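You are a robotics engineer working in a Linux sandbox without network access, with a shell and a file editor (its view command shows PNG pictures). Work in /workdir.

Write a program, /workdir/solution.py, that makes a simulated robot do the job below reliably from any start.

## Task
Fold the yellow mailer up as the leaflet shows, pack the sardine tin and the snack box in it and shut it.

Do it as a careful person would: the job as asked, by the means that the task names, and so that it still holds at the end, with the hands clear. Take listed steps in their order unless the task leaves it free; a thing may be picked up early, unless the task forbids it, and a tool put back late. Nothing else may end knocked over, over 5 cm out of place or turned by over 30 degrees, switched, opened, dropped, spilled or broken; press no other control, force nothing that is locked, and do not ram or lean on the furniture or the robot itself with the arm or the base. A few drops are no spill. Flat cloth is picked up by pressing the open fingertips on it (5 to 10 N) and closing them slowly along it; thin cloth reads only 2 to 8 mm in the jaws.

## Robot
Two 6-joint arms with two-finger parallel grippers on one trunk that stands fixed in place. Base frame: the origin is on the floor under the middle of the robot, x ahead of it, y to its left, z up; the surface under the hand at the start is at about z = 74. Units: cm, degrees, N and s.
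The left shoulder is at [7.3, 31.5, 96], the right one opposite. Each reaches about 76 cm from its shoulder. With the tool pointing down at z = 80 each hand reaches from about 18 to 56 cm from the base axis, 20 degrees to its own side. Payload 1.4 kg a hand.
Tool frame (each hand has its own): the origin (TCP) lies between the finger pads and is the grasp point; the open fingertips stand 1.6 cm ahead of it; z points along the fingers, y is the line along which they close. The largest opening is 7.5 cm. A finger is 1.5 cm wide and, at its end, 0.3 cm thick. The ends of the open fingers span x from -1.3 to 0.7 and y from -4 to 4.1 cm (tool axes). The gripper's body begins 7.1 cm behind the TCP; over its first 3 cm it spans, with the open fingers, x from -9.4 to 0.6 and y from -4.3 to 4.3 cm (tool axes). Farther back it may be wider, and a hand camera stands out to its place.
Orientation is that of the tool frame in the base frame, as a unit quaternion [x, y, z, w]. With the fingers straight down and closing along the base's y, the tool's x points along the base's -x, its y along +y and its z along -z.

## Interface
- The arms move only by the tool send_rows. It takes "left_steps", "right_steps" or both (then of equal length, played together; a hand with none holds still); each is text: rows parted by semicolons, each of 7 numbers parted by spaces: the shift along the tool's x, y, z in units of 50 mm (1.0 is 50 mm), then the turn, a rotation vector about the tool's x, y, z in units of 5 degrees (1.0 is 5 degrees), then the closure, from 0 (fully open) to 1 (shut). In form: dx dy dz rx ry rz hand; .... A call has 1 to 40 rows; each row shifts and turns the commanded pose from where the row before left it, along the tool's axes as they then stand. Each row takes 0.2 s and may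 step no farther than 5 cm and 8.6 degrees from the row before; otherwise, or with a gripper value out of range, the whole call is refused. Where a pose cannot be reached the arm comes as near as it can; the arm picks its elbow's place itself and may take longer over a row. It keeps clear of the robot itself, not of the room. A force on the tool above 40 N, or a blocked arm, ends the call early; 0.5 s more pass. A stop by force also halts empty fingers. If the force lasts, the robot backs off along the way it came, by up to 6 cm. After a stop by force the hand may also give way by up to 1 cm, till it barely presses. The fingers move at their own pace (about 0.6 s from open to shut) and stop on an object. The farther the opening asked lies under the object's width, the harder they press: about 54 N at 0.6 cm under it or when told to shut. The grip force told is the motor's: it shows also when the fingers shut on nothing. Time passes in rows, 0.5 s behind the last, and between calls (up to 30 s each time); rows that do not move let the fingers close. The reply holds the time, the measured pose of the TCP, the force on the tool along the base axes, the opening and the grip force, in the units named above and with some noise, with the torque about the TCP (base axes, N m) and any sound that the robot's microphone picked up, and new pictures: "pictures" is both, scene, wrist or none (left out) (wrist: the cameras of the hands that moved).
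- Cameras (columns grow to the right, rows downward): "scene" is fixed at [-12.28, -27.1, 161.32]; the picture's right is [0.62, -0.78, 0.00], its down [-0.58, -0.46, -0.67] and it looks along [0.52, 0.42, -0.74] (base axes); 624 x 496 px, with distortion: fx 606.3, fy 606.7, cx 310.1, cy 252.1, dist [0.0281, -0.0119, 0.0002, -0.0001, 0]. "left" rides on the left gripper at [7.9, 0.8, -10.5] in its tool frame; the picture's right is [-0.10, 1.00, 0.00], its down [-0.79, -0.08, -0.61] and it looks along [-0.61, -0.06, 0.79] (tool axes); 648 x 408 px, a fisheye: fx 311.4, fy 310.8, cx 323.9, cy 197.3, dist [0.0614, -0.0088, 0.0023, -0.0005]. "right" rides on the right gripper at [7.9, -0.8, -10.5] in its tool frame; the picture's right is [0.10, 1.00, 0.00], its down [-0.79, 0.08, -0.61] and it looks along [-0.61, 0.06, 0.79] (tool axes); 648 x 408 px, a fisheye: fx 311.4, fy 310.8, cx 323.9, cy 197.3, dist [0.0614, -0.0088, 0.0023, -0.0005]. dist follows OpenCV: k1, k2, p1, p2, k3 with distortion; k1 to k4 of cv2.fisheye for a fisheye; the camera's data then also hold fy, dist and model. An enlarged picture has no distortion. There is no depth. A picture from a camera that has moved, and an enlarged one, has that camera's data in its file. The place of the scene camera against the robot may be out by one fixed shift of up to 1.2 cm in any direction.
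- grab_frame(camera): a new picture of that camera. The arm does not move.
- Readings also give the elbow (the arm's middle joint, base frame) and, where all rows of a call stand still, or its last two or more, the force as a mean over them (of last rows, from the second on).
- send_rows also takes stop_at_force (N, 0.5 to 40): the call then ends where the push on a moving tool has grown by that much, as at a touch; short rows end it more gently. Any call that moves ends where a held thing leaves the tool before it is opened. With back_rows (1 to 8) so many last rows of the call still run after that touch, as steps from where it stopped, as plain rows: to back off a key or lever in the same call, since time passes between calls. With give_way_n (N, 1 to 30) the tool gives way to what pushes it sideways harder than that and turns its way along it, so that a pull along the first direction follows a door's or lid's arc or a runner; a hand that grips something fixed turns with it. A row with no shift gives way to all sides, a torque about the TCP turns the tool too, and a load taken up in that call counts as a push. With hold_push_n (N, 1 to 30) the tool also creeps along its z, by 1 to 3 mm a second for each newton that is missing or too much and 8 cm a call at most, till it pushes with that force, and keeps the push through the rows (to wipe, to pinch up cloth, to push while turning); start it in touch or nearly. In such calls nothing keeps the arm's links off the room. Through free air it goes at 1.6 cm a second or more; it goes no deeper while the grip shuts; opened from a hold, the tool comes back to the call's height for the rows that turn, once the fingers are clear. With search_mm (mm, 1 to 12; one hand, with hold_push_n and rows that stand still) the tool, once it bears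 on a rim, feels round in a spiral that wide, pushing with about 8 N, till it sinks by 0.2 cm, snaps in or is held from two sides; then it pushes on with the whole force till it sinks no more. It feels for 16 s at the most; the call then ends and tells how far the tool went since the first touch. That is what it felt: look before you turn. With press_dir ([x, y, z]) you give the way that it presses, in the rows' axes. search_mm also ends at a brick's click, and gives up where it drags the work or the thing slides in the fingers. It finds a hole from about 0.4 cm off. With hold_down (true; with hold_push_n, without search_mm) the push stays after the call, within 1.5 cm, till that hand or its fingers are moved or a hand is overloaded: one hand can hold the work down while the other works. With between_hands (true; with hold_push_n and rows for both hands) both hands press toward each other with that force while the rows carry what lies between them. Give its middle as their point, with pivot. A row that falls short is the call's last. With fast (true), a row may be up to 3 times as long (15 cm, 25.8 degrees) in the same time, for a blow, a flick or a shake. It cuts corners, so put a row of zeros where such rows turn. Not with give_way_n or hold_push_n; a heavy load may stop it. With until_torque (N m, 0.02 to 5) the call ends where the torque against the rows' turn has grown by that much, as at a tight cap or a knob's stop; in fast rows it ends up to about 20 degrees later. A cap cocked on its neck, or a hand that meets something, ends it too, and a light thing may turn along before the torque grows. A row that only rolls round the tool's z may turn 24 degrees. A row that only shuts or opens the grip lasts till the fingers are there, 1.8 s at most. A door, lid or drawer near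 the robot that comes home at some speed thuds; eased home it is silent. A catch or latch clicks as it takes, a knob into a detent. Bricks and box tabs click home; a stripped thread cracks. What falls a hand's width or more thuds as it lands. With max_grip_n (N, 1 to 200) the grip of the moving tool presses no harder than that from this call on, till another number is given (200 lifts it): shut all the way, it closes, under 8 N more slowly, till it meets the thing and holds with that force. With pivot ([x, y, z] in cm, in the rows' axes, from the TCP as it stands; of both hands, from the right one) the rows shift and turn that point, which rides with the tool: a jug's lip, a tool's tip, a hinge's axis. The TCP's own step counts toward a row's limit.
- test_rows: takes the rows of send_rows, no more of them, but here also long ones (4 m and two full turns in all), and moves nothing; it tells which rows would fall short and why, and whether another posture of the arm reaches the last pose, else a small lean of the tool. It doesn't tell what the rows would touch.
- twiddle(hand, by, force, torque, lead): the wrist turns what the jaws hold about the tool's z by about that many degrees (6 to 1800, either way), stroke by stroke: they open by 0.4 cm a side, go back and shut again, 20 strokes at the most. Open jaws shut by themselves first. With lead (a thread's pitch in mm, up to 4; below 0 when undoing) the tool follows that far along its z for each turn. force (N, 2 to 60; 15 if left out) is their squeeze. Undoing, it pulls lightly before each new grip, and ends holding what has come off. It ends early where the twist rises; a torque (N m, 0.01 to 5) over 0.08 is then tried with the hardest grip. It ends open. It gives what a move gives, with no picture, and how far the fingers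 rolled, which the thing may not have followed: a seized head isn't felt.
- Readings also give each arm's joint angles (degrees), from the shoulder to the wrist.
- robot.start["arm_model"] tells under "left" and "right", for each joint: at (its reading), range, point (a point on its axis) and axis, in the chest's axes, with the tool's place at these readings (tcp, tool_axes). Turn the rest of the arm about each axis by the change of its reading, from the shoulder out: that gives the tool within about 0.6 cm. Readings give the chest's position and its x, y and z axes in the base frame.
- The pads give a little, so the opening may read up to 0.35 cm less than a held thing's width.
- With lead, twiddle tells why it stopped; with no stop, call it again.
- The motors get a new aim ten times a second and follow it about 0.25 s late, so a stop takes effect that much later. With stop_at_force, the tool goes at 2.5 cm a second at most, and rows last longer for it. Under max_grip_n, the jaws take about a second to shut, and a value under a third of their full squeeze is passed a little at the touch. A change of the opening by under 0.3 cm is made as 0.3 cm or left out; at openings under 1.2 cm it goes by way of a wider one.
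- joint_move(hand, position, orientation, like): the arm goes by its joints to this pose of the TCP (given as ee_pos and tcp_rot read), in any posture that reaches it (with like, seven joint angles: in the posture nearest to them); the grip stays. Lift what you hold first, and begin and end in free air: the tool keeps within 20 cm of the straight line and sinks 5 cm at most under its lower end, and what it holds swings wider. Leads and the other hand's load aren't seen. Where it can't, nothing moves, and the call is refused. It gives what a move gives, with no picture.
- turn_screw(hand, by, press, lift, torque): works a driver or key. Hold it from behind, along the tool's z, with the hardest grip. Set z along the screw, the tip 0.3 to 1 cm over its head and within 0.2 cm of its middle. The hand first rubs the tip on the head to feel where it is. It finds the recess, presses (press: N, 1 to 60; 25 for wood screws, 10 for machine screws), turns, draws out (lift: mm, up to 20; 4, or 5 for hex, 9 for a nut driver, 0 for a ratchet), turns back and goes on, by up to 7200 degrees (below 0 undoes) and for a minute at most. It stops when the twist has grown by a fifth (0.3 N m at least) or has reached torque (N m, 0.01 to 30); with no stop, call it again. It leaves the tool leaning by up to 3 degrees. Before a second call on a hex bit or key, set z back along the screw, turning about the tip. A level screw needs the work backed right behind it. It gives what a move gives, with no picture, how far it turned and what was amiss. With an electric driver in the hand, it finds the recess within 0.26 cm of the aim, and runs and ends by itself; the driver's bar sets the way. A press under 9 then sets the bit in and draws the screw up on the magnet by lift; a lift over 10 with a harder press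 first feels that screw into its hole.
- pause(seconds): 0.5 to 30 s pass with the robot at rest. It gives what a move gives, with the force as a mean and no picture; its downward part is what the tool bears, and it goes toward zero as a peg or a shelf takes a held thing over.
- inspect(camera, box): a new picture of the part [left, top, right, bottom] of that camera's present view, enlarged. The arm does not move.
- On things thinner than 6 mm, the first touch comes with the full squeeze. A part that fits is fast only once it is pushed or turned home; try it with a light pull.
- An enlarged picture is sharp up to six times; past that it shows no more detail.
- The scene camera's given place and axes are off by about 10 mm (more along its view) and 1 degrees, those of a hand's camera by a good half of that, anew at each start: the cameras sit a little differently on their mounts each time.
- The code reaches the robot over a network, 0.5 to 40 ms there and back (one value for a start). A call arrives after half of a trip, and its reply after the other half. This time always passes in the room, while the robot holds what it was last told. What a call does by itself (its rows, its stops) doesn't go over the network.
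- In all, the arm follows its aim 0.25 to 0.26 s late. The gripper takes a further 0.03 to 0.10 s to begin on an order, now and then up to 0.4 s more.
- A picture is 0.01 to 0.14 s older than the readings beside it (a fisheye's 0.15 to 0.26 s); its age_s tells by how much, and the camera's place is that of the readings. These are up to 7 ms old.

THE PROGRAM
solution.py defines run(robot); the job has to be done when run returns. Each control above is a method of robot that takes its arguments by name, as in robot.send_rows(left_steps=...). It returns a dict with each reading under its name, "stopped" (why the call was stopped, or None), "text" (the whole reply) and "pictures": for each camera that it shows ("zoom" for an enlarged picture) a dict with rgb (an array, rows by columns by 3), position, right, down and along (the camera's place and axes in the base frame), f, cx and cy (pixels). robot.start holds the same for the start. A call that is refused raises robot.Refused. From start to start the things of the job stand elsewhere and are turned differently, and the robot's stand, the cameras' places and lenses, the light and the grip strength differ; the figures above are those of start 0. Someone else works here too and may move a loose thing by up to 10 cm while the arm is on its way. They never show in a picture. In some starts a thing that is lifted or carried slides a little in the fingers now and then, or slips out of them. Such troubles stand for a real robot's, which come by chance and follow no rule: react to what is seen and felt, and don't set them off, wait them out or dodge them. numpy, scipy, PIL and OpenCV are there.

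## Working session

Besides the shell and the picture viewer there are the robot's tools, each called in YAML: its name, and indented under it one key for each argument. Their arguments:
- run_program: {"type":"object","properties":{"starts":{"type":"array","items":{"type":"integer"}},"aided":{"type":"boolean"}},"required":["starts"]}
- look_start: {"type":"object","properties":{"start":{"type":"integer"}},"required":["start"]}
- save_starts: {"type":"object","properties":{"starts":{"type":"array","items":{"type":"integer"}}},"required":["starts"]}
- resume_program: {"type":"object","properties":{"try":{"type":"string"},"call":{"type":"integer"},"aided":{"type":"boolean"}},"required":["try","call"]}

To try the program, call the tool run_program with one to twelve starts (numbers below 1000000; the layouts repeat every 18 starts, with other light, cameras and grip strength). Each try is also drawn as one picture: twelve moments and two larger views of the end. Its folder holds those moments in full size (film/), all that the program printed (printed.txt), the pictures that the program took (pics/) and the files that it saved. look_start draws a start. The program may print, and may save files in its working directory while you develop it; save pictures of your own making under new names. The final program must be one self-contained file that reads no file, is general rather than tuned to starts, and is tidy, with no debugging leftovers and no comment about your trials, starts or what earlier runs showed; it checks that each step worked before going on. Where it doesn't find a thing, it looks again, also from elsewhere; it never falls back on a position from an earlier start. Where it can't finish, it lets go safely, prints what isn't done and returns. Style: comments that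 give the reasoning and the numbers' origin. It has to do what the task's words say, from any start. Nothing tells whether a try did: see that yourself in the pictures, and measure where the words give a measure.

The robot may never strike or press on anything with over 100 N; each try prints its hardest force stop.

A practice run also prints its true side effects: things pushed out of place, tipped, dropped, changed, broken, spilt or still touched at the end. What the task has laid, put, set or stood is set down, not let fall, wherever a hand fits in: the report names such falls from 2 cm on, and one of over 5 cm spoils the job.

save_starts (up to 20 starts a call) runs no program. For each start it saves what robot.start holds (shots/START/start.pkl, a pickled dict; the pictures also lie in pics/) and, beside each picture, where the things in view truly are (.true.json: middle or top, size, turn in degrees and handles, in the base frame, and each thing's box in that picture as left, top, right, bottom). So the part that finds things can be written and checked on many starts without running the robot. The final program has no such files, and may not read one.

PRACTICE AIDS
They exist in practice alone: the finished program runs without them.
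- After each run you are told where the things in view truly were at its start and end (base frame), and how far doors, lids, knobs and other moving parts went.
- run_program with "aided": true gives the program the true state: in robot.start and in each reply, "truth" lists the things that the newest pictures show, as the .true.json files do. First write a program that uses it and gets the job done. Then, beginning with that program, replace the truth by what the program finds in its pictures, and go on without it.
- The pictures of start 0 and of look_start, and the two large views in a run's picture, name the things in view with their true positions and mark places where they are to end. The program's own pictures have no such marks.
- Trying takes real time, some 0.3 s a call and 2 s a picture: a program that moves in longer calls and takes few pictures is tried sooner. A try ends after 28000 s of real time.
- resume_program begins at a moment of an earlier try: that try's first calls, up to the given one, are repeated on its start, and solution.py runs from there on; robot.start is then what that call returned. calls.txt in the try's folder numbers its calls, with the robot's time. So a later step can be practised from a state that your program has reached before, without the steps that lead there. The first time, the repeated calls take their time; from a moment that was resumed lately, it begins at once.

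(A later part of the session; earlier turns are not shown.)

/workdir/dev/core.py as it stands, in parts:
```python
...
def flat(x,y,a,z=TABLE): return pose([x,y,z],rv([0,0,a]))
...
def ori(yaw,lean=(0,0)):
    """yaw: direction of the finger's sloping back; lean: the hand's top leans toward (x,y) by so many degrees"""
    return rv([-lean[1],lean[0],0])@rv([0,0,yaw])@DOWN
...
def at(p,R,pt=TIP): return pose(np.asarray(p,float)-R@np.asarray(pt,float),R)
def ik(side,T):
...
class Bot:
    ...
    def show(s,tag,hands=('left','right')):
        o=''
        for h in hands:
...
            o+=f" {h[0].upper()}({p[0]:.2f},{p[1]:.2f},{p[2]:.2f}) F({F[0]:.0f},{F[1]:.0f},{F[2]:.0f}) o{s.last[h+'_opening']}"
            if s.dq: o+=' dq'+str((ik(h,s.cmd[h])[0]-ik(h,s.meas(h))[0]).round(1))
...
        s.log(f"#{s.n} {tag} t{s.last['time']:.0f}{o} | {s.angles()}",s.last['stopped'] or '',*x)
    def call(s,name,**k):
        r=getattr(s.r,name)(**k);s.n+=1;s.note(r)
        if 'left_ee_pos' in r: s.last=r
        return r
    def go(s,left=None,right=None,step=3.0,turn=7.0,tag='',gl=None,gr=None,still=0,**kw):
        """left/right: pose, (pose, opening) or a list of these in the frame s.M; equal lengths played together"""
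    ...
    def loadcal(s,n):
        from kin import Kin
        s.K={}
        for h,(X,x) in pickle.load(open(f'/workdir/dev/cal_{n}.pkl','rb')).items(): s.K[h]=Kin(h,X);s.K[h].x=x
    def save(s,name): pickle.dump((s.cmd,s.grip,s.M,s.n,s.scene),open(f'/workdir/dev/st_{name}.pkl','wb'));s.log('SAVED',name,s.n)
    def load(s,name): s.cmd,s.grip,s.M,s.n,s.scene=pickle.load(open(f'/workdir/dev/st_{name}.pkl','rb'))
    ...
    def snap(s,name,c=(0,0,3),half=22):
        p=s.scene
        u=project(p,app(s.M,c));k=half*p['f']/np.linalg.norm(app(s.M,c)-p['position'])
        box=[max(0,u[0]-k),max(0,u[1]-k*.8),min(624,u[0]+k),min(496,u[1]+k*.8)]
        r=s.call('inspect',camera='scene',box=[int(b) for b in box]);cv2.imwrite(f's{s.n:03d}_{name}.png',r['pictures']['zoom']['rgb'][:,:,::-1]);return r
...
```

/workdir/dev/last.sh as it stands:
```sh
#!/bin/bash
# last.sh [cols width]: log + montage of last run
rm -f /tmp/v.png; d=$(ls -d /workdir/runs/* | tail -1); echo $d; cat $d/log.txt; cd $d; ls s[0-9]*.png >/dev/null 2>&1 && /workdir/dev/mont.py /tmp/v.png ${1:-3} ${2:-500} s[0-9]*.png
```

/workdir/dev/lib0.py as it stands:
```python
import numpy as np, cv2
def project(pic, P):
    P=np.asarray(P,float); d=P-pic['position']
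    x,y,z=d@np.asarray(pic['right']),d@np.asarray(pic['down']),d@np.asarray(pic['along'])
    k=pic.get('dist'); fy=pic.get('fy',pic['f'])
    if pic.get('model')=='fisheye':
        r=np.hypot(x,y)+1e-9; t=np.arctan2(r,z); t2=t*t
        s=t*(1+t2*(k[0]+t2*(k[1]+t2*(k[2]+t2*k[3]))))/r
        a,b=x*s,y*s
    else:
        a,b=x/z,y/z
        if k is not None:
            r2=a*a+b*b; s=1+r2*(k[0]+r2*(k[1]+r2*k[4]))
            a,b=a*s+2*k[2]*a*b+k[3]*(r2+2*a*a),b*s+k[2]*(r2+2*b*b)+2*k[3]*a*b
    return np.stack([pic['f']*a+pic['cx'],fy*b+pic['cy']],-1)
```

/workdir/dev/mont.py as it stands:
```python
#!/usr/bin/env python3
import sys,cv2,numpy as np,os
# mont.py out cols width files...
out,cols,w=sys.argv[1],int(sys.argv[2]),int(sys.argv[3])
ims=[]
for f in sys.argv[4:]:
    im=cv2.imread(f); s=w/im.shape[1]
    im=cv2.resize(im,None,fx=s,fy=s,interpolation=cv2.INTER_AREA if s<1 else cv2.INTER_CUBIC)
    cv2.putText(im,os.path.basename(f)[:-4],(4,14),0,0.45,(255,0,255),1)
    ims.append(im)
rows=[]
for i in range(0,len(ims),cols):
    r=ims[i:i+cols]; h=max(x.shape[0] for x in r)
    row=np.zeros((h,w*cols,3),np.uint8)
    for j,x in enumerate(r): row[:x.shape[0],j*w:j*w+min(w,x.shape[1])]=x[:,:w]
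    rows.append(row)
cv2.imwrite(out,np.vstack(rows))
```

View /tmp/v.png

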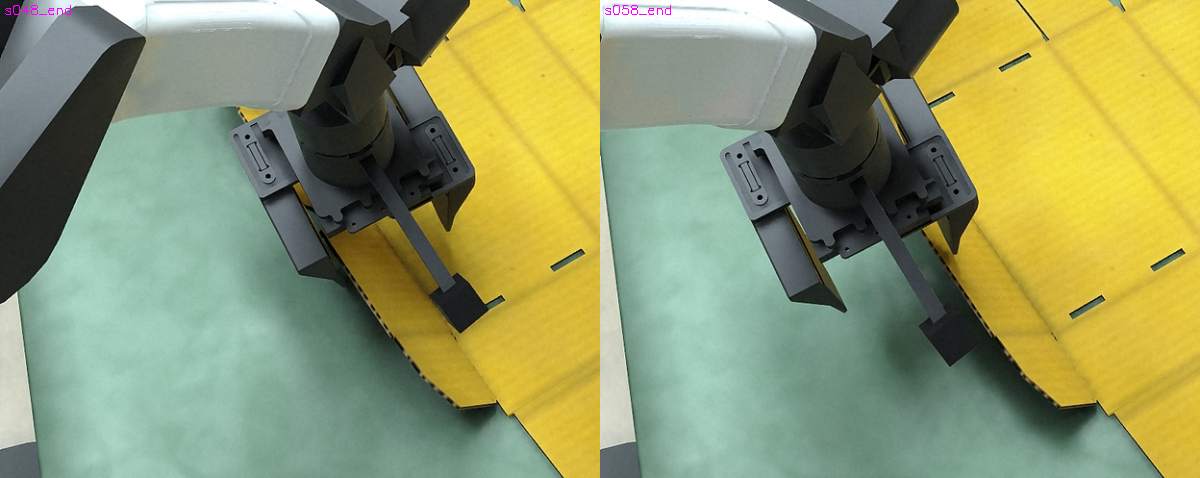

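```bash
cd /workdir; cat > dev/exp.py <<'E'
from core import *
def run(robot):
    b=Bot(robot);b.load('b');b.loadcal(15);b.M=flat(41.7,-1.,12.6);b.n=33
    y=-3
    P=lambda t,r,n=.15:np.array([-6.15-r*np.cos(np.radians(t))-n*np.sin(np.radians(t)),y,.15+r*np.sin(np.radians(t))-n*np.cos(np.radians(t))])
    O=lambda t,r,a,o,d=(0,0,0):(at(P(t,r)+d,ori(90,(a,-10)),[.1,o/2,1.6]),o)
    b.pt['right']=[.1,3.75,1.6]
    b.go(right=[O(125,3.8,25,1.5,(1,0,-.3)),O(130,4.2,10,4,(2.5,0,-.5)),O(135,4.4,-5,7.5,(3,0,-.8))],turn=3,step=1,tag='open')
    for t,w in((140,0),(155,0),(155,20),(170,0),(185,0),(185,20)):
        b.go(right=[O(u,4.4,-8,7.5,(2.5,0,-1.5)) for u in (t-15,t)],step=1,tag=f'to {t}')
        if w: b.call('pause',seconds=w);b.show('pause',[])
        if t==185 and not w: b.snap('end',(-5,0,3),20)
        b.go(right=[O(u,4.4,-8,7.5) for u in (140,120,100,80,60)],step=2,tag='off')
        if t<185 or not w: b.go(right=[O(80,4.4,-8,7.5),O(100,4.4,-8,7.5,(1.5,0,0)),O(120,4.4,-8,7.5,(2.5,0,-1))],step=2,tag='on')
    b.call('pause',seconds=20);b.show('pause',[])
    b.snap('end',(-5,0,3),20);b.save('c')
E
```

```text
(no output)
```

resume_program:
  try: "027_start15"
  call: 33
  aided: true

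```text
start 15: the program ran to its end; ended at 152 s after 23 calls; force stops 0; side effects: mailer is still touched; picture: runs/029_start15/film.png
truly, at the start (base frame, cm): yellow mailer middle [41.2, 0.2, 74.1], turned -81.0 degrees; sardine tin middle [54.1, 31.5, 75.0], turned -29.0 degrees; yellow mailer inside top [41.6, 0.2, 74.3], turned -81.0 degrees; snack box middle [59.5, -28.3, 75.0], turned 142.0 degrees; saltine stack middle [50.2, 48.2, 78.3], turned -83.0 degrees; tomato paste can middle [50.2, 57.0, 78.3], turned -83.0 degrees; saltine stack middle [59.0, 57.0, 78.3], turned -97.0 degrees; salsa jar middle [59.0, 48.2, 78.0], turned -97.0 degrees; drying sachet pack middle [54.2, -51.0, 79.2], turned -83.0 degrees; storage caddy middle [56.2, 74.5, 77.0], turned -90.0 degrees; yellow mailer left inner wall middle [38.1, 20.4, 74.1], turned to 0.0 degrees (shut 90.0, open 0.0); tomato paste can middle [67.8, 48.2, 78.3], turned -97.0 degrees; salsa jar middle [67.8, 57.0, 78.0], turned -83.0 degrees; yellow mailer right inner wall middle [44.4, -20.0, 74.1], turned to 0.0 degrees (shut 90.0, open 0.0); yellow mailer left wall top middle [38.6, 17.0, 74.1], turned to 0.0 degrees (shut 90.0, open 0.0); yellow mailer right front ear middle [34.1, -13.8, 74.1], turned to -0.0 degrees (shut 90.0, open 0.0)
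truly, at the end (base frame, cm): yellow mailer middle [42.0, -1.0, 74.1], turned -77.0 degrees; sardine tin middle [54.1, 31.5, 75.0], turned -29.0 degrees; yellow mailer inside top [42.4, -0.9, 74.3], turned -77.0 degrees; snack box middle [59.5, -28.3, 75.0], turned 142.0 degrees; yellow mailer front wall middle [35.9, -2.5, 77.3], turned to 87.2 degrees (shut 90.0, open 0.0); yellow mailer left outer wall middle [38.9, 12.1, 74.2], turned to 0.0 degrees (shut 90.0, open 0.0); yellow mailer right front ear middle [38.2, -14.9, 77.1], turned to -12.7 degrees (shut 90.0, open 0.0); yellow mailer back wall middle [51.1, 1.1, 74.1], turned to 0.0 degrees (shut 90.0, open 0.0); yellow mailer left back ear middle [48.0, 13.5, 74.2], turned to 0.0 degrees (shut 90.0, open 0.0); yellow mailer left front ear middle [32.4, 9.7, 77.1], turned to -12.7 degrees (shut 90.0, open 0.0); yellow mailer left wall top middle [38.1, 15.5, 74.2], turned to -0.0 degrees (shut 90.0, open 0.0); yellow mailer right outer wall middle [45.1, -14.2, 74.1], turned to 0.0 degrees (shut 90.0, open 0.0); yellow mailer left inner wall middle [37.3, 18.8, 74.2], turned to -0.0 degrees (shut 90.0, open 0.0); yellow mailer right wall top middle [45.9, -17.6, 74.2], turned to 0.0 degrees (shut 90.0, open 0.0); yellow mailer left lid wing middle [57.4, 14.5, 74.2], turned to 0.0 degrees (shut 90.0, open 0.0); yellow mailer lid middle [60.0, 3.2, 74.1], turned to -0.0 degrees (shut 90.0, open 0.0)
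truly, parts that move: yellow mailer left inner wall turns from 90 (shut) to 0 (open) degrees: 0 at the start, 0 to 0 on the way, -0 at the end; yellow mailer right inner wall turns from 90 (shut) to 0 (open) degrees: 0 at the start, 0 to 0 on the way, -0 at the end; yellow mailer left wall top turns from 90 (shut) to 0 (open) degrees: 0 at the start, 0 to 0 on the way, -0 at the end; yellow mailer right front ear turns from 90 (shut) to 0 (open) degrees: -0 at the start, -27 to -0 on the way, -12.7 at the end; yellow mailer front wall turns from 90 (shut) to 0 (open) degrees: 115.1 at the start, 64.8 to 146 on the way, 87.2 at the end; yellow mailer left outer wall turns from 90 (shut) to 0 (open) degrees: 0 at the start, 0 to 0 on the way, 0 at the end; yellow mailer left front ear turns from 90 (shut) to 0 (open) degrees: 0 at the start, -27 to 0 on the way, -12.7 at the end; yellow mailer back wall turns from 90 (shut) to 0 (open) degrees: 0 at the start, 0 to 0 on the way, 0 at the end
```

```bash
cd /workdir; dev/last.sh 2 600
```

```text
/workdir/runs/029_start15
#34 open t62 R(-6.86,-2.42,4.78) F(-15,-5,3) o0.93 | FW=125 M=[41.8, -0.9, 74.1],13,t0  right hand out of reach, approached as far as the arm can: row 2 (row 2: the arm would meet the other arm; short by 0.6 cm and 1.0 degrees)
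#35 to 140 t64 R(-4.51,-3.42,2.28) F(-11,-3,7) o7.5 | FW=121 M=[41.9, -0.9, 74.1],13,t0 
#36 off t66 R(-8.97,-3.28,3.66) F(3,1,-1) o7.47 | FW=65 M=[42.0, -1.0, 74.1],13,t0 
#37 on t67 R(-4.23,-3.34,3.45) F(-7,-2,4) o7.5 | FW=116 M=[42.0, -1.0, 74.1],13,t0 
#38 to 155 t69 R(-3.09,-3.36,2.55) F(-8,-2,13) o7.5 | FW=138 LFE=-6 RFE=-6 M=[42.0, -1.0, 74.1],13,t0 
#39 off t70 R(-8.95,-3.23,3.75) F(4,1,-0) o7.47 | FW=72 LFE=-1 RFE=-1 M=[42.0, -1.0, 74.1],13,t0 
#40 on t72 R(-3.68,-3.24,3.36) F(-7,-2,4) o7.47 | FW=125 LFE=-1 RFE=-1 M=[42.0, -1.0, 74.1],13,t0 
#41 to 155 t73 R(-2.90,-3.26,2.65) F(-7,-1,11) o7.5 | FW=139 LFE=-8 RFE=-8 M=[42.0, -1.0, 74.1],13,t0 
#42 pause t94 | FW=140 LFE=-10 RFE=-10 M=[42.0, -1.0, 74.1],13,t0 
#43 off t95 R(-8.95,-3.31,3.67) F(2,2,-0) o7.47 | FW=83 LFE=-1 RFE=-1 M=[42.0, -1.0, 74.1],13,t0 
#44 on t97 R(-3.33,-3.18,3.32) F(-6,-1,4) o7.47 | FW=130 LFE=-1 RFE=-1 M=[42.0, -1.0, 74.1],13,t0 
#45 to 170 t99 R(-2.57,-3.21,2.48) F(-8,-1,14) o7.5 | FW=143 LFE=-16 RFE=-16 M=[42.0, -1.0, 74.1],13,t0 
#46 off t100 R(-8.91,-3.33,3.64) F(2,1,-0) o7.47 | FW=84 LFE=-4 RFE=-4 M=[42.0, -1.0, 74.1],13,t0 
#47 on t102 R(-3.18,-3.18,3.35) F(-7,-3,4) o7.47 | FW=131 LFE=-4 RFE=-4 M=[42.0, -1.0, 74.1],13,t0 
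#48 to 185 t104 R(-2.41,-3.14,2.31) F(-8,-2,19) o7.5 | FW=145 LFE=-23 RFE=-23 M=[42.0, -1.0, 74.1],13,t0 
#50 off t106 R(-9.05,-3.26,3.66) F(4,0,-1) o7.47 | FW=85 LFE=-7 RFE=-7 M=[42.0, -1.0, 74.1],13,t0 
#51 on t108 R(-3.21,-3.06,3.29) F(-7,-2,2) o7.47 | FW=132 LFE=-7 RFE=-7 M=[42.0, -1.0, 74.1],13,t0 
#52 to 185 t110 R(-2.43,-3.06,2.32) F(-11,-4,18) o7.5 | FW=145 LFE=-24 RFE=-24 M=[42.0, -1.0, 74.1],13,t0 
#53 pause t130 | FW=146 LFE=-27 RFE=-27 M=[42.0, -1.0, 74.1],13,t0 
#54 off t132 R(-9.02,-3.23,3.61) F(3,2,-1) o7.47 | FW=87 LFE=-13 RFE=-13 M=[42.0, -1.0, 74.1],13,t0 
#55 pause t152 | FW=87 LFE=-13 RFE=-13 M=[42.0, -1.0, 74.1],13,t0 
SAVED c 56
```

View /tmp/v.png

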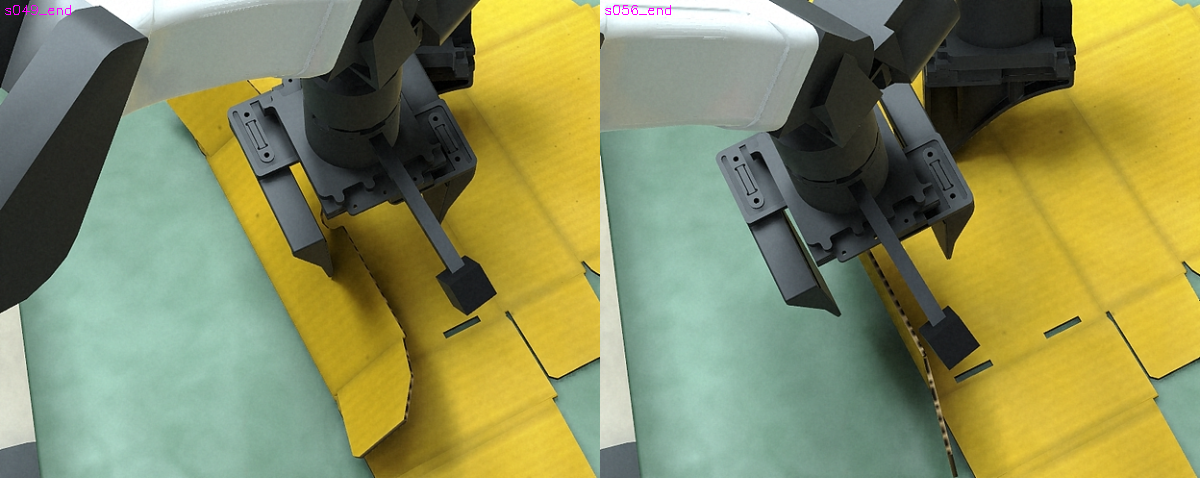

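```bash
cd /workdir
cd dev; python3 - <<'E'
from core import *
import importlib.util
print([m for m in('mujoco','numba','matplotlib','torch','sklearn') if importlib.util.find_spec(m)])
for z in(0,4,10,16,22):
    o=[]
    for r in(15,20,25,30,35,40,45,50,55,60,65):
        ok=[a for a in range(-90,80) if ik('right',at([6+r,-30,74+z],ori(0,(a,0))))[1]>2]
        o.append(f'{r}:{ok[0]}..{ok[-1]}' if ok else f'{r}:-')
    print(z,' '.join(o))
E
nproc; python3 - <<'E'
import numpy as np
P=np.load('/workdir/dev/true_pose.npy');print(np.c_[np.arange(18),P[:,:2],np.degrees(P[:,2])].round(0))
E
```

```text
['mujoco']
0 15:-19..69 20:-30..58 25:-41..48 30:-55..38 35:-60..28 40:-65..19 45:-70..8 50:-76..-3 55:-81..-14 60:-88..-25 65:-90..-37
4 15:-25..67 20:-34..55 25:-43..45 30:-55..35 35:-65..26 40:-69..17 45:-74..7 50:-79..-4 55:-84..-15 60:-90..-26 65:-90..-38
10 15:-45..58 20:-46..47 25:-51..37 30:-59..28 35:-73..20 40:-76..12 45:-80..3 50:-84..-7 55:-89..-18 60:-90..-29 65:-90..-40
16 15:-50..41 20:-61..33 25:-64..26 30:-68..19 35:-78..12 40:-84..5 45:-87..-2 50:-90..-12 55:-90..-23 60:-90..-33 65:-90..-43
22 15:-58..17 20:-68..15 25:-79..12 30:-80..8 35:-87..3 40:-90..-3 45:-90..-10 50:-90..-18 55:-90..-28 60:-90..-38 65:-90..-48
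2
[[  0.  29.  13. -27.]
 [  1.  33.  -6.  -6.]
 [  2.  28.  -6.  15.]
 [  3.  29.  -4.  11.]
 [  4.  34.  -0.   2.]
 [  5.  33. -17. -37.]
 [  6.  42.   3.  36.]
 [  7.  41. -11. -32.]
 [  8.  35.   9. -22.]
 [  9.  36.  10. -12.]
 [ 10.  30.   2.  30.]
 [ 11.  45.  16. -46.]
 [ 12.  34.  -1.  23.]
 [ 13.  43.   5. -25.]
 [ 14.  42. -25.   9.]
 [ 15.  41.   0.   9.]
 [ 16.  32.   8. -26.]
 [ 17.  42.  -6. -33.]]
```

View /workdir/runs/029_start15/film.png

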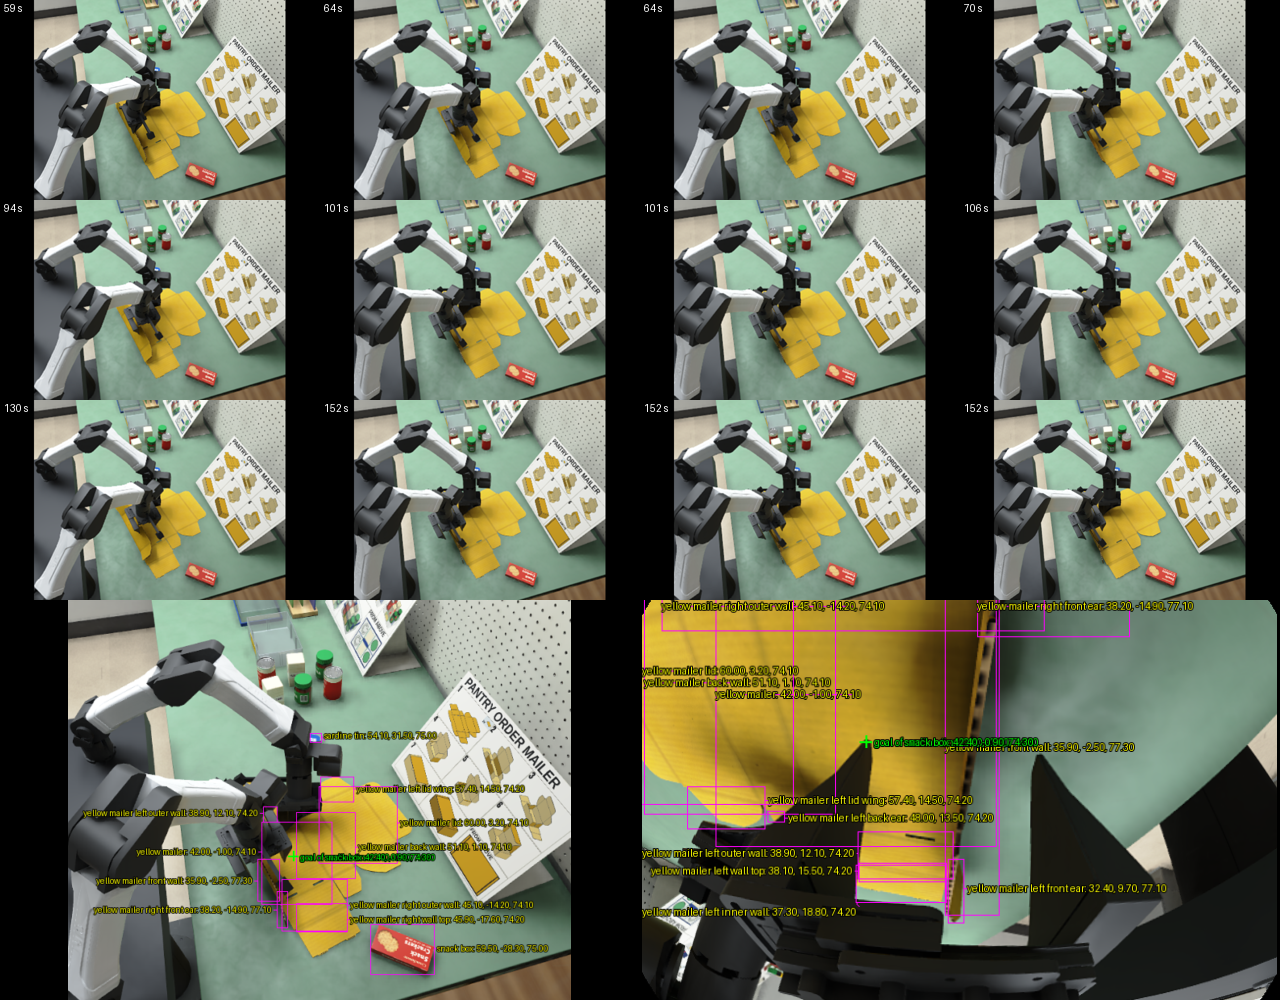

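```bash
cd /workdir && ls -la . dev && wc -l dev/*.py && cat dev/core.py
```

```text
.:
total 36
drwxr-xr-x  7 agent agent 4096 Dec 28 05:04 .
drwxr-xr-x 22 root  root  4096 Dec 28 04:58 ..
drwxr-xr-x  3 agent agent 4096 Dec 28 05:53 dev
drwxr-xr-x  2 agent agent 4096 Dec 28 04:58 pics
drwxr-xr-x 32 agent agent 4096 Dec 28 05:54 runs
drwxr-xr-x 20 agent agent 4096 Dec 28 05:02 shots
-rw-r--r--  1 agent agent  222 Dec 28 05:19 solution.py
drwxr-xr-x  3 agent agent 4096 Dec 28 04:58 start0

dev:
total 2792
drwxr-xr-x 3 agent agent   4096 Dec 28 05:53 .
drwxr-xr-x 7 agent agent   4096 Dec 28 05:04 ..
drwxr-xr-x 2 agent agent   4096 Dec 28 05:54 __pycache__
-rw-r--r-- 1 agent agent    973 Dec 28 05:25 cal_1.pkl
-rw-r--r-- 1 agent agent    973 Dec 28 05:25 cal_15.pkl
-rw-r--r-- 1 agent agent    779 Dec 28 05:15 calib1.py
-rw-r--r-- 1 agent agent   2208 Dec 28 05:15 calib2.py
-rw-r--r-- 1 agent agent   7650 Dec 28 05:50 core.py
-rw-r--r-- 1 agent agent   1075 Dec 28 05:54 exp.py
-rw-r--r-- 1 agent agent   4173 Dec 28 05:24 kin.py
-rwxr-xr-x 1 agent agent    246 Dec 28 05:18 last.sh
-rw-r--r-- 1 agent agent    651 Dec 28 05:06 lib0.py
-rwxr-xr-x 1 agent agent    663 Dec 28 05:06 mont.py
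-rw-r--r-- 1 agent agent 929670 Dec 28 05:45 st_a.pkl
-rw-r--r-- 1 agent agent 929701 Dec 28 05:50 st_b.pkl
-rw-r--r-- 1 agent agent 929742 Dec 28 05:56 st_c.pkl
-rw-r--r-- 1 agent agent    560 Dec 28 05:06 true_pose.npy
-rw-r--r-- 1 agent agent   3045 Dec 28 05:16 vis.py
   14 dev/calib1.py
   38 dev/calib2.py
  117 dev/core.py
   16 dev/exp.py
   66 dev/kin.py
   15 dev/lib0.py
   17 dev/mont.py
   44 dev/vis.py
  327 total
import numpy as np, cv2, pickle, os, json
from scipy.spatial.transform import Rotation as Rot
from lib0 import project
TABLE=74.0
def rv(v): return Rot.from_rotvec(np.radians(np.asarray(v,float))).as_matrix()
def pose(p,R=np.eye(3)):
    T=np.eye(4);T[:3,:3]=R;T[:3,3]=p;return T
def flat(x,y,a,z=TABLE): return pose([x,y,z],rv([0,0,a]))
def inv(T): return np.linalg.inv(T)
def app(T,P): return np.asarray(P,float)@T[:3,:3].T+T[:3,3]
DOWN=np.diag([-1.,1,-1])
def ori(yaw,lean=(0,0)):
    """yaw: direction of the finger's sloping back; lean: the hand's top leans toward (x,y) by so many degrees"""
    return rv([-lean[1],lean[0],0])@rv([0,0,yaw])@DOWN
TIP=np.array([0.1,0,1.6])
def at(p,R,pt=TIP): return pose(np.asarray(p,float)-R@np.asarray(pt,float),R)
def ik(side,T):
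    R=T[:3,:3];W=T[:3,3]-16.64*R[:,2]-4.44*R[:,0]-[6,30 if side=='left' else -30,96]
    az=np.arctan2(W[1],W[0]);e=np.array([np.cos(az),np.sin(az),0]);n=np.array([-e[1],e[0],0])
    z=R[:,2];sd=np.arcsin(np.clip(z@n,-1,1));pit=np.arctan2(z@e,z[2])%(2*np.pi)
    r=W@e-2-7.4*np.sin(pit);h=W[2]-7.4*np.cos(pit);d=np.hypot(r,h)
    c=(d*d-26.4**2-25.22**2)/(2*26.4*25.22)
    el=np.arccos(np.clip(c,-1,1));sh=np.arctan2(r,h)-np.arctan2(25.22*np.sin(el),26.4+25.22*np.cos(el))
    x0=e*np.cos(pit)-np.array([0,0,1])*np.sin(pit);y0=np.cross(z,x0)
    ro=np.arctan2(R[:,0]@y0,R[:,0]@x0)
    q=np.degrees([az,sh,el,pit-sh-el,sd,ro]);q[2]+=13.76;q[3]-=13.76
    m=min(88-abs(q[3]),88-abs(q[4]),118-abs(q[5]),175-q[2],118-q[1],q[1]+88,(51.6-d)*10)
    return q,m
class Bot:
    def __init__(s,robot):
        s.r=robot;s.last=robot.start;s.f=open('log.txt','w');s.M=np.eye(4);s.K=None;s.pt={'left':TIP,'right':TIP};s.dq=False;s.n=0;s.truth={}
        s.cmd={h:s.meas(h) for h in('left','right')}
        s.grip={h:float(np.clip(1-s.last[h+'_opening']/7.5,0,1)) for h in s.cmd}
        s.note(robot.start);s.scene=robot.start['pictures'].get('scene')
    def log(s,*a): print(*a,file=s.f,flush=True)
    def meas(s,h): return pose(s.last[h+'_ee_pos'],Rot.from_quat(s.last[h+'_tcp_rot']).as_matrix())
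    def note(s,r):
        s.now={t['name'].replace('yellow mailer ',''):t for t in r.get('truth',[])};s.truth.update(s.now)
    def angles(s):
        ab=lambda n:''.join(w[0] for w in n.split()).upper() if 'wing' not in n else n[0].upper()+'WING'
        o=' '.join(f"{ab(n)}={t['now']:.0f}" for n,t in sorted(s.now.items()) if 'now' in t and abs(t['now'])>0.7)
        t=s.now.get('yellow mailer')
        return o+(f" M={t['centre']},{t['yaw']+90:.0f},t{t['tilt']}" if t else '')
    def show(s,tag,hands=('left','right')):
        o=''
        for h in hands:
            p=app(s.where(h),s.pt[h]);F=s.M[:3,:3].T@s.last[h+'_force']
            o+=f" {h[0].upper()}({p[0]:.2f},{p[1]:.2f},{p[2]:.2f}) F({F[0]:.0f},{F[1]:.0f},{F[2]:.0f}) o{s.last[h+'_opening']}"
            if s.dq: o+=' dq'+str((ik(h,s.cmd[h])[0]-ik(h,s.meas(h))[0]).round(1))
        x=[l for l in s.last['text'].split('\n') if not l.startswith(('time','left_','right_','chest','left joints','right joints','stops so far','stopped in'))]
        s.log(f"#{s.n} {tag} t{s.last['time']:.0f}{o} | {s.angles()}",s.last['stopped'] or '',*x)
    def call(s,name,**k):
        r=getattr(s.r,name)(**k);s.n+=1;s.note(r)
        if 'left_ee_pos' in r: s.last=r
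        return r
    def go(s,left=None,right=None,step=3.0,turn=7.0,tag='',gl=None,gr=None,still=0,**kw):
        """left/right: pose, (pose, opening) or a list of these in the frame s.M; equal lengths played together"""
        W={h:(w if isinstance(w,list) else [w]) for h,w in(('left',left),('right',right)) if w is not None}
        W={h:[(s.rd(h,x[0]),1-x[1]/7.5) if isinstance(x,tuple) else (s.rd(h,x),None) for x in w] for h,w in W.items()}
        for h,g in(('left',gl),('right',gr)):
            if g is not None: s.grip[h]=g;W.setdefault(h,[(s.cmd[h],None)])
        N=max(len(w) for w in W.values());rows={h:[] for h in W};cur={h:s.cmd[h] for h in W}
        for i in range(N):
            tg={h:w[min(i,len(w)-1)] for h,w in W.items()}
            d={h:(tg[h][0][:3,3]-cur[h][:3,3],Rot.from_matrix(cur[h][:3,:3].T@tg[h][0][:3,:3]).as_rotvec(degrees=True)) for h in W}
            n=max(1,*[int(np.ceil(max(np.linalg.norm(a)/step,np.linalg.norm(b)/turn)-1e-6)) for a,b in d.values()])
            for h in W:
                q,m=ik(h,tg[h][0])
                if m<1: s.log('  LIMIT',h,tag,q.round(),round(m))
                R=cur[h][:3,:3];g0=s.grip[h];g1=g0 if tg[h][1] is None else float(np.clip(tg[h][1],0,1))
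                for k in range(n):
                    rows[h].append(' '.join(f'{v:.5f}' for v in[*(R.T@d[h][0]/n/5),*(d[h][1]/n/5),g0+(g1-g0)*(k+1)/n]));R=R@rv(d[h][1]/n)
                cur[h]=tg[h][0];s.grip[h]=g1
        for h in W: rows[h]+=[f'0 0 0 0 0 0 {s.grip[h]:.5f}']*still
        n=len(next(iter(rows.values())))
        for i in range(0,n,40):
            k=dict(kw)
            if i+40<n: k.pop('pictures',None)
            r=s.call('send_rows',**{h+'_steps':';'.join(v[i:i+40]) for h,v in rows.items()},**k)
            bad=r['stopped'] or 'hand out of reach' in r['text']
            if bad: break
        for h in W: s.cmd[h]=s.meas(h) if bad else cur[h]
        s.show(tag,tuple(W));return r
    def rd(s,h,T): return s.K[h].read(s.M@T) if s.K else s.M@T
    def test(s,left=None,right=None):
        k={}
        for h,T in(('left',left),('right',right)):
            if T is None: continue
            T=s.K[h].read(s.M@T) if s.K else s.M@T;D=inv(s.cmd[h])@T
            k[h+'_steps']=' '.join(f'{v:.4f}' for v in[*D[:3,3]/5,*Rot.from_matrix(D[:3,:3]).as_rotvec(degrees=True)/5,s.grip[h]])
        try: return s.r.test_rows(**k)
        except s.r.Refused as e: return {'text':'REFUSED '+str(e)}
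    def jm(s,h,T,tag='jm'):
        T=s.K[h].read(s.M@T) if s.K else s.M@T
        s.call('joint_move',hand=h,position=list(T[:3,3]),orientation=list(Rot.from_matrix(T[:3,:3]).as_quat()));s.cmd[h]=T;s.show(tag,(h,))
    def here(s,h): return inv(s.M)@(s.K[h].true(s.cmd[h]) if s.K else s.cmd[h])
    def where(s,h): return inv(s.M)@(s.K[h].true(s.meas(h)) if s.K else s.meas(h))
    def loadcal(s,n):
        from kin import Kin
        s.K={}
        for h,(X,x) in pickle.load(open(f'/workdir/dev/cal_{n}.pkl','rb')).items(): s.K[h]=Kin(h,X);s.K[h].x=x
    def save(s,name): pickle.dump((s.cmd,s.grip,s.M,s.n,s.scene),open(f'/workdir/dev/st_{name}.pkl','wb'));s.log('SAVED',name,s.n)
    def load(s,name): s.cmd,s.grip,s.M,s.n,s.scene=pickle.load(open(f'/workdir/dev/st_{name}.pkl','rb'))
    def up(s,h,d): return pose([0,0,d])@s.here(h)
    def snap(s,name,c=(0,0,3),half=22):
        p=s.scene
        u=project(p,app(s.M,c));k=half*p['f']/np.linalg.norm(app(s.M,c)-p['position'])
        box=[max(0,u[0]-k),max(0,u[1]-k*.8),min(624,u[0]+k),min(496,u[1]+k*.8)]
        r=s.call('inspect',camera='scene',box=[int(b) for b in box]);cv2.imwrite(f's{s.n:03d}_{name}.png',r['pictures']['zoom']['rgb'][:,:,::-1]);return r
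    def zoom(s,h,name,box):
        r=s.call('inspect',camera=h,box=box);cv2.imwrite(f's{s.n:03d}_{name}.png',r['pictures']['zoom']['rgb'][:,:,::-1]);return r
    def cam(s,h,name):
        r=s.call('grab_frame',camera=h);p=r['pictures'][h];cv2.imwrite(f's{s.n:03d}_{name}.png',p['rgb'][:,:,::-1])
        pickle.dump((p,s.meas(h) if h!='scene' else None,{k:v for k,v in s.last.items() if k!='pictures'}),open(f's{s.n:03d}_{name}.pkl','wb'));return p
def truepose(robot):
    P=np.load('/workdir/dev/true_pose.npy');t=[t for t in robot.start['truth'] if t['name']=='yellow mailer'][0]
    i=np.argmin(np.linalg.norm(P[:,:2]-t['centre'][:2],axis=1));return flat(P[i,0],P[i,1],np.degrees(P[i,2]))
```

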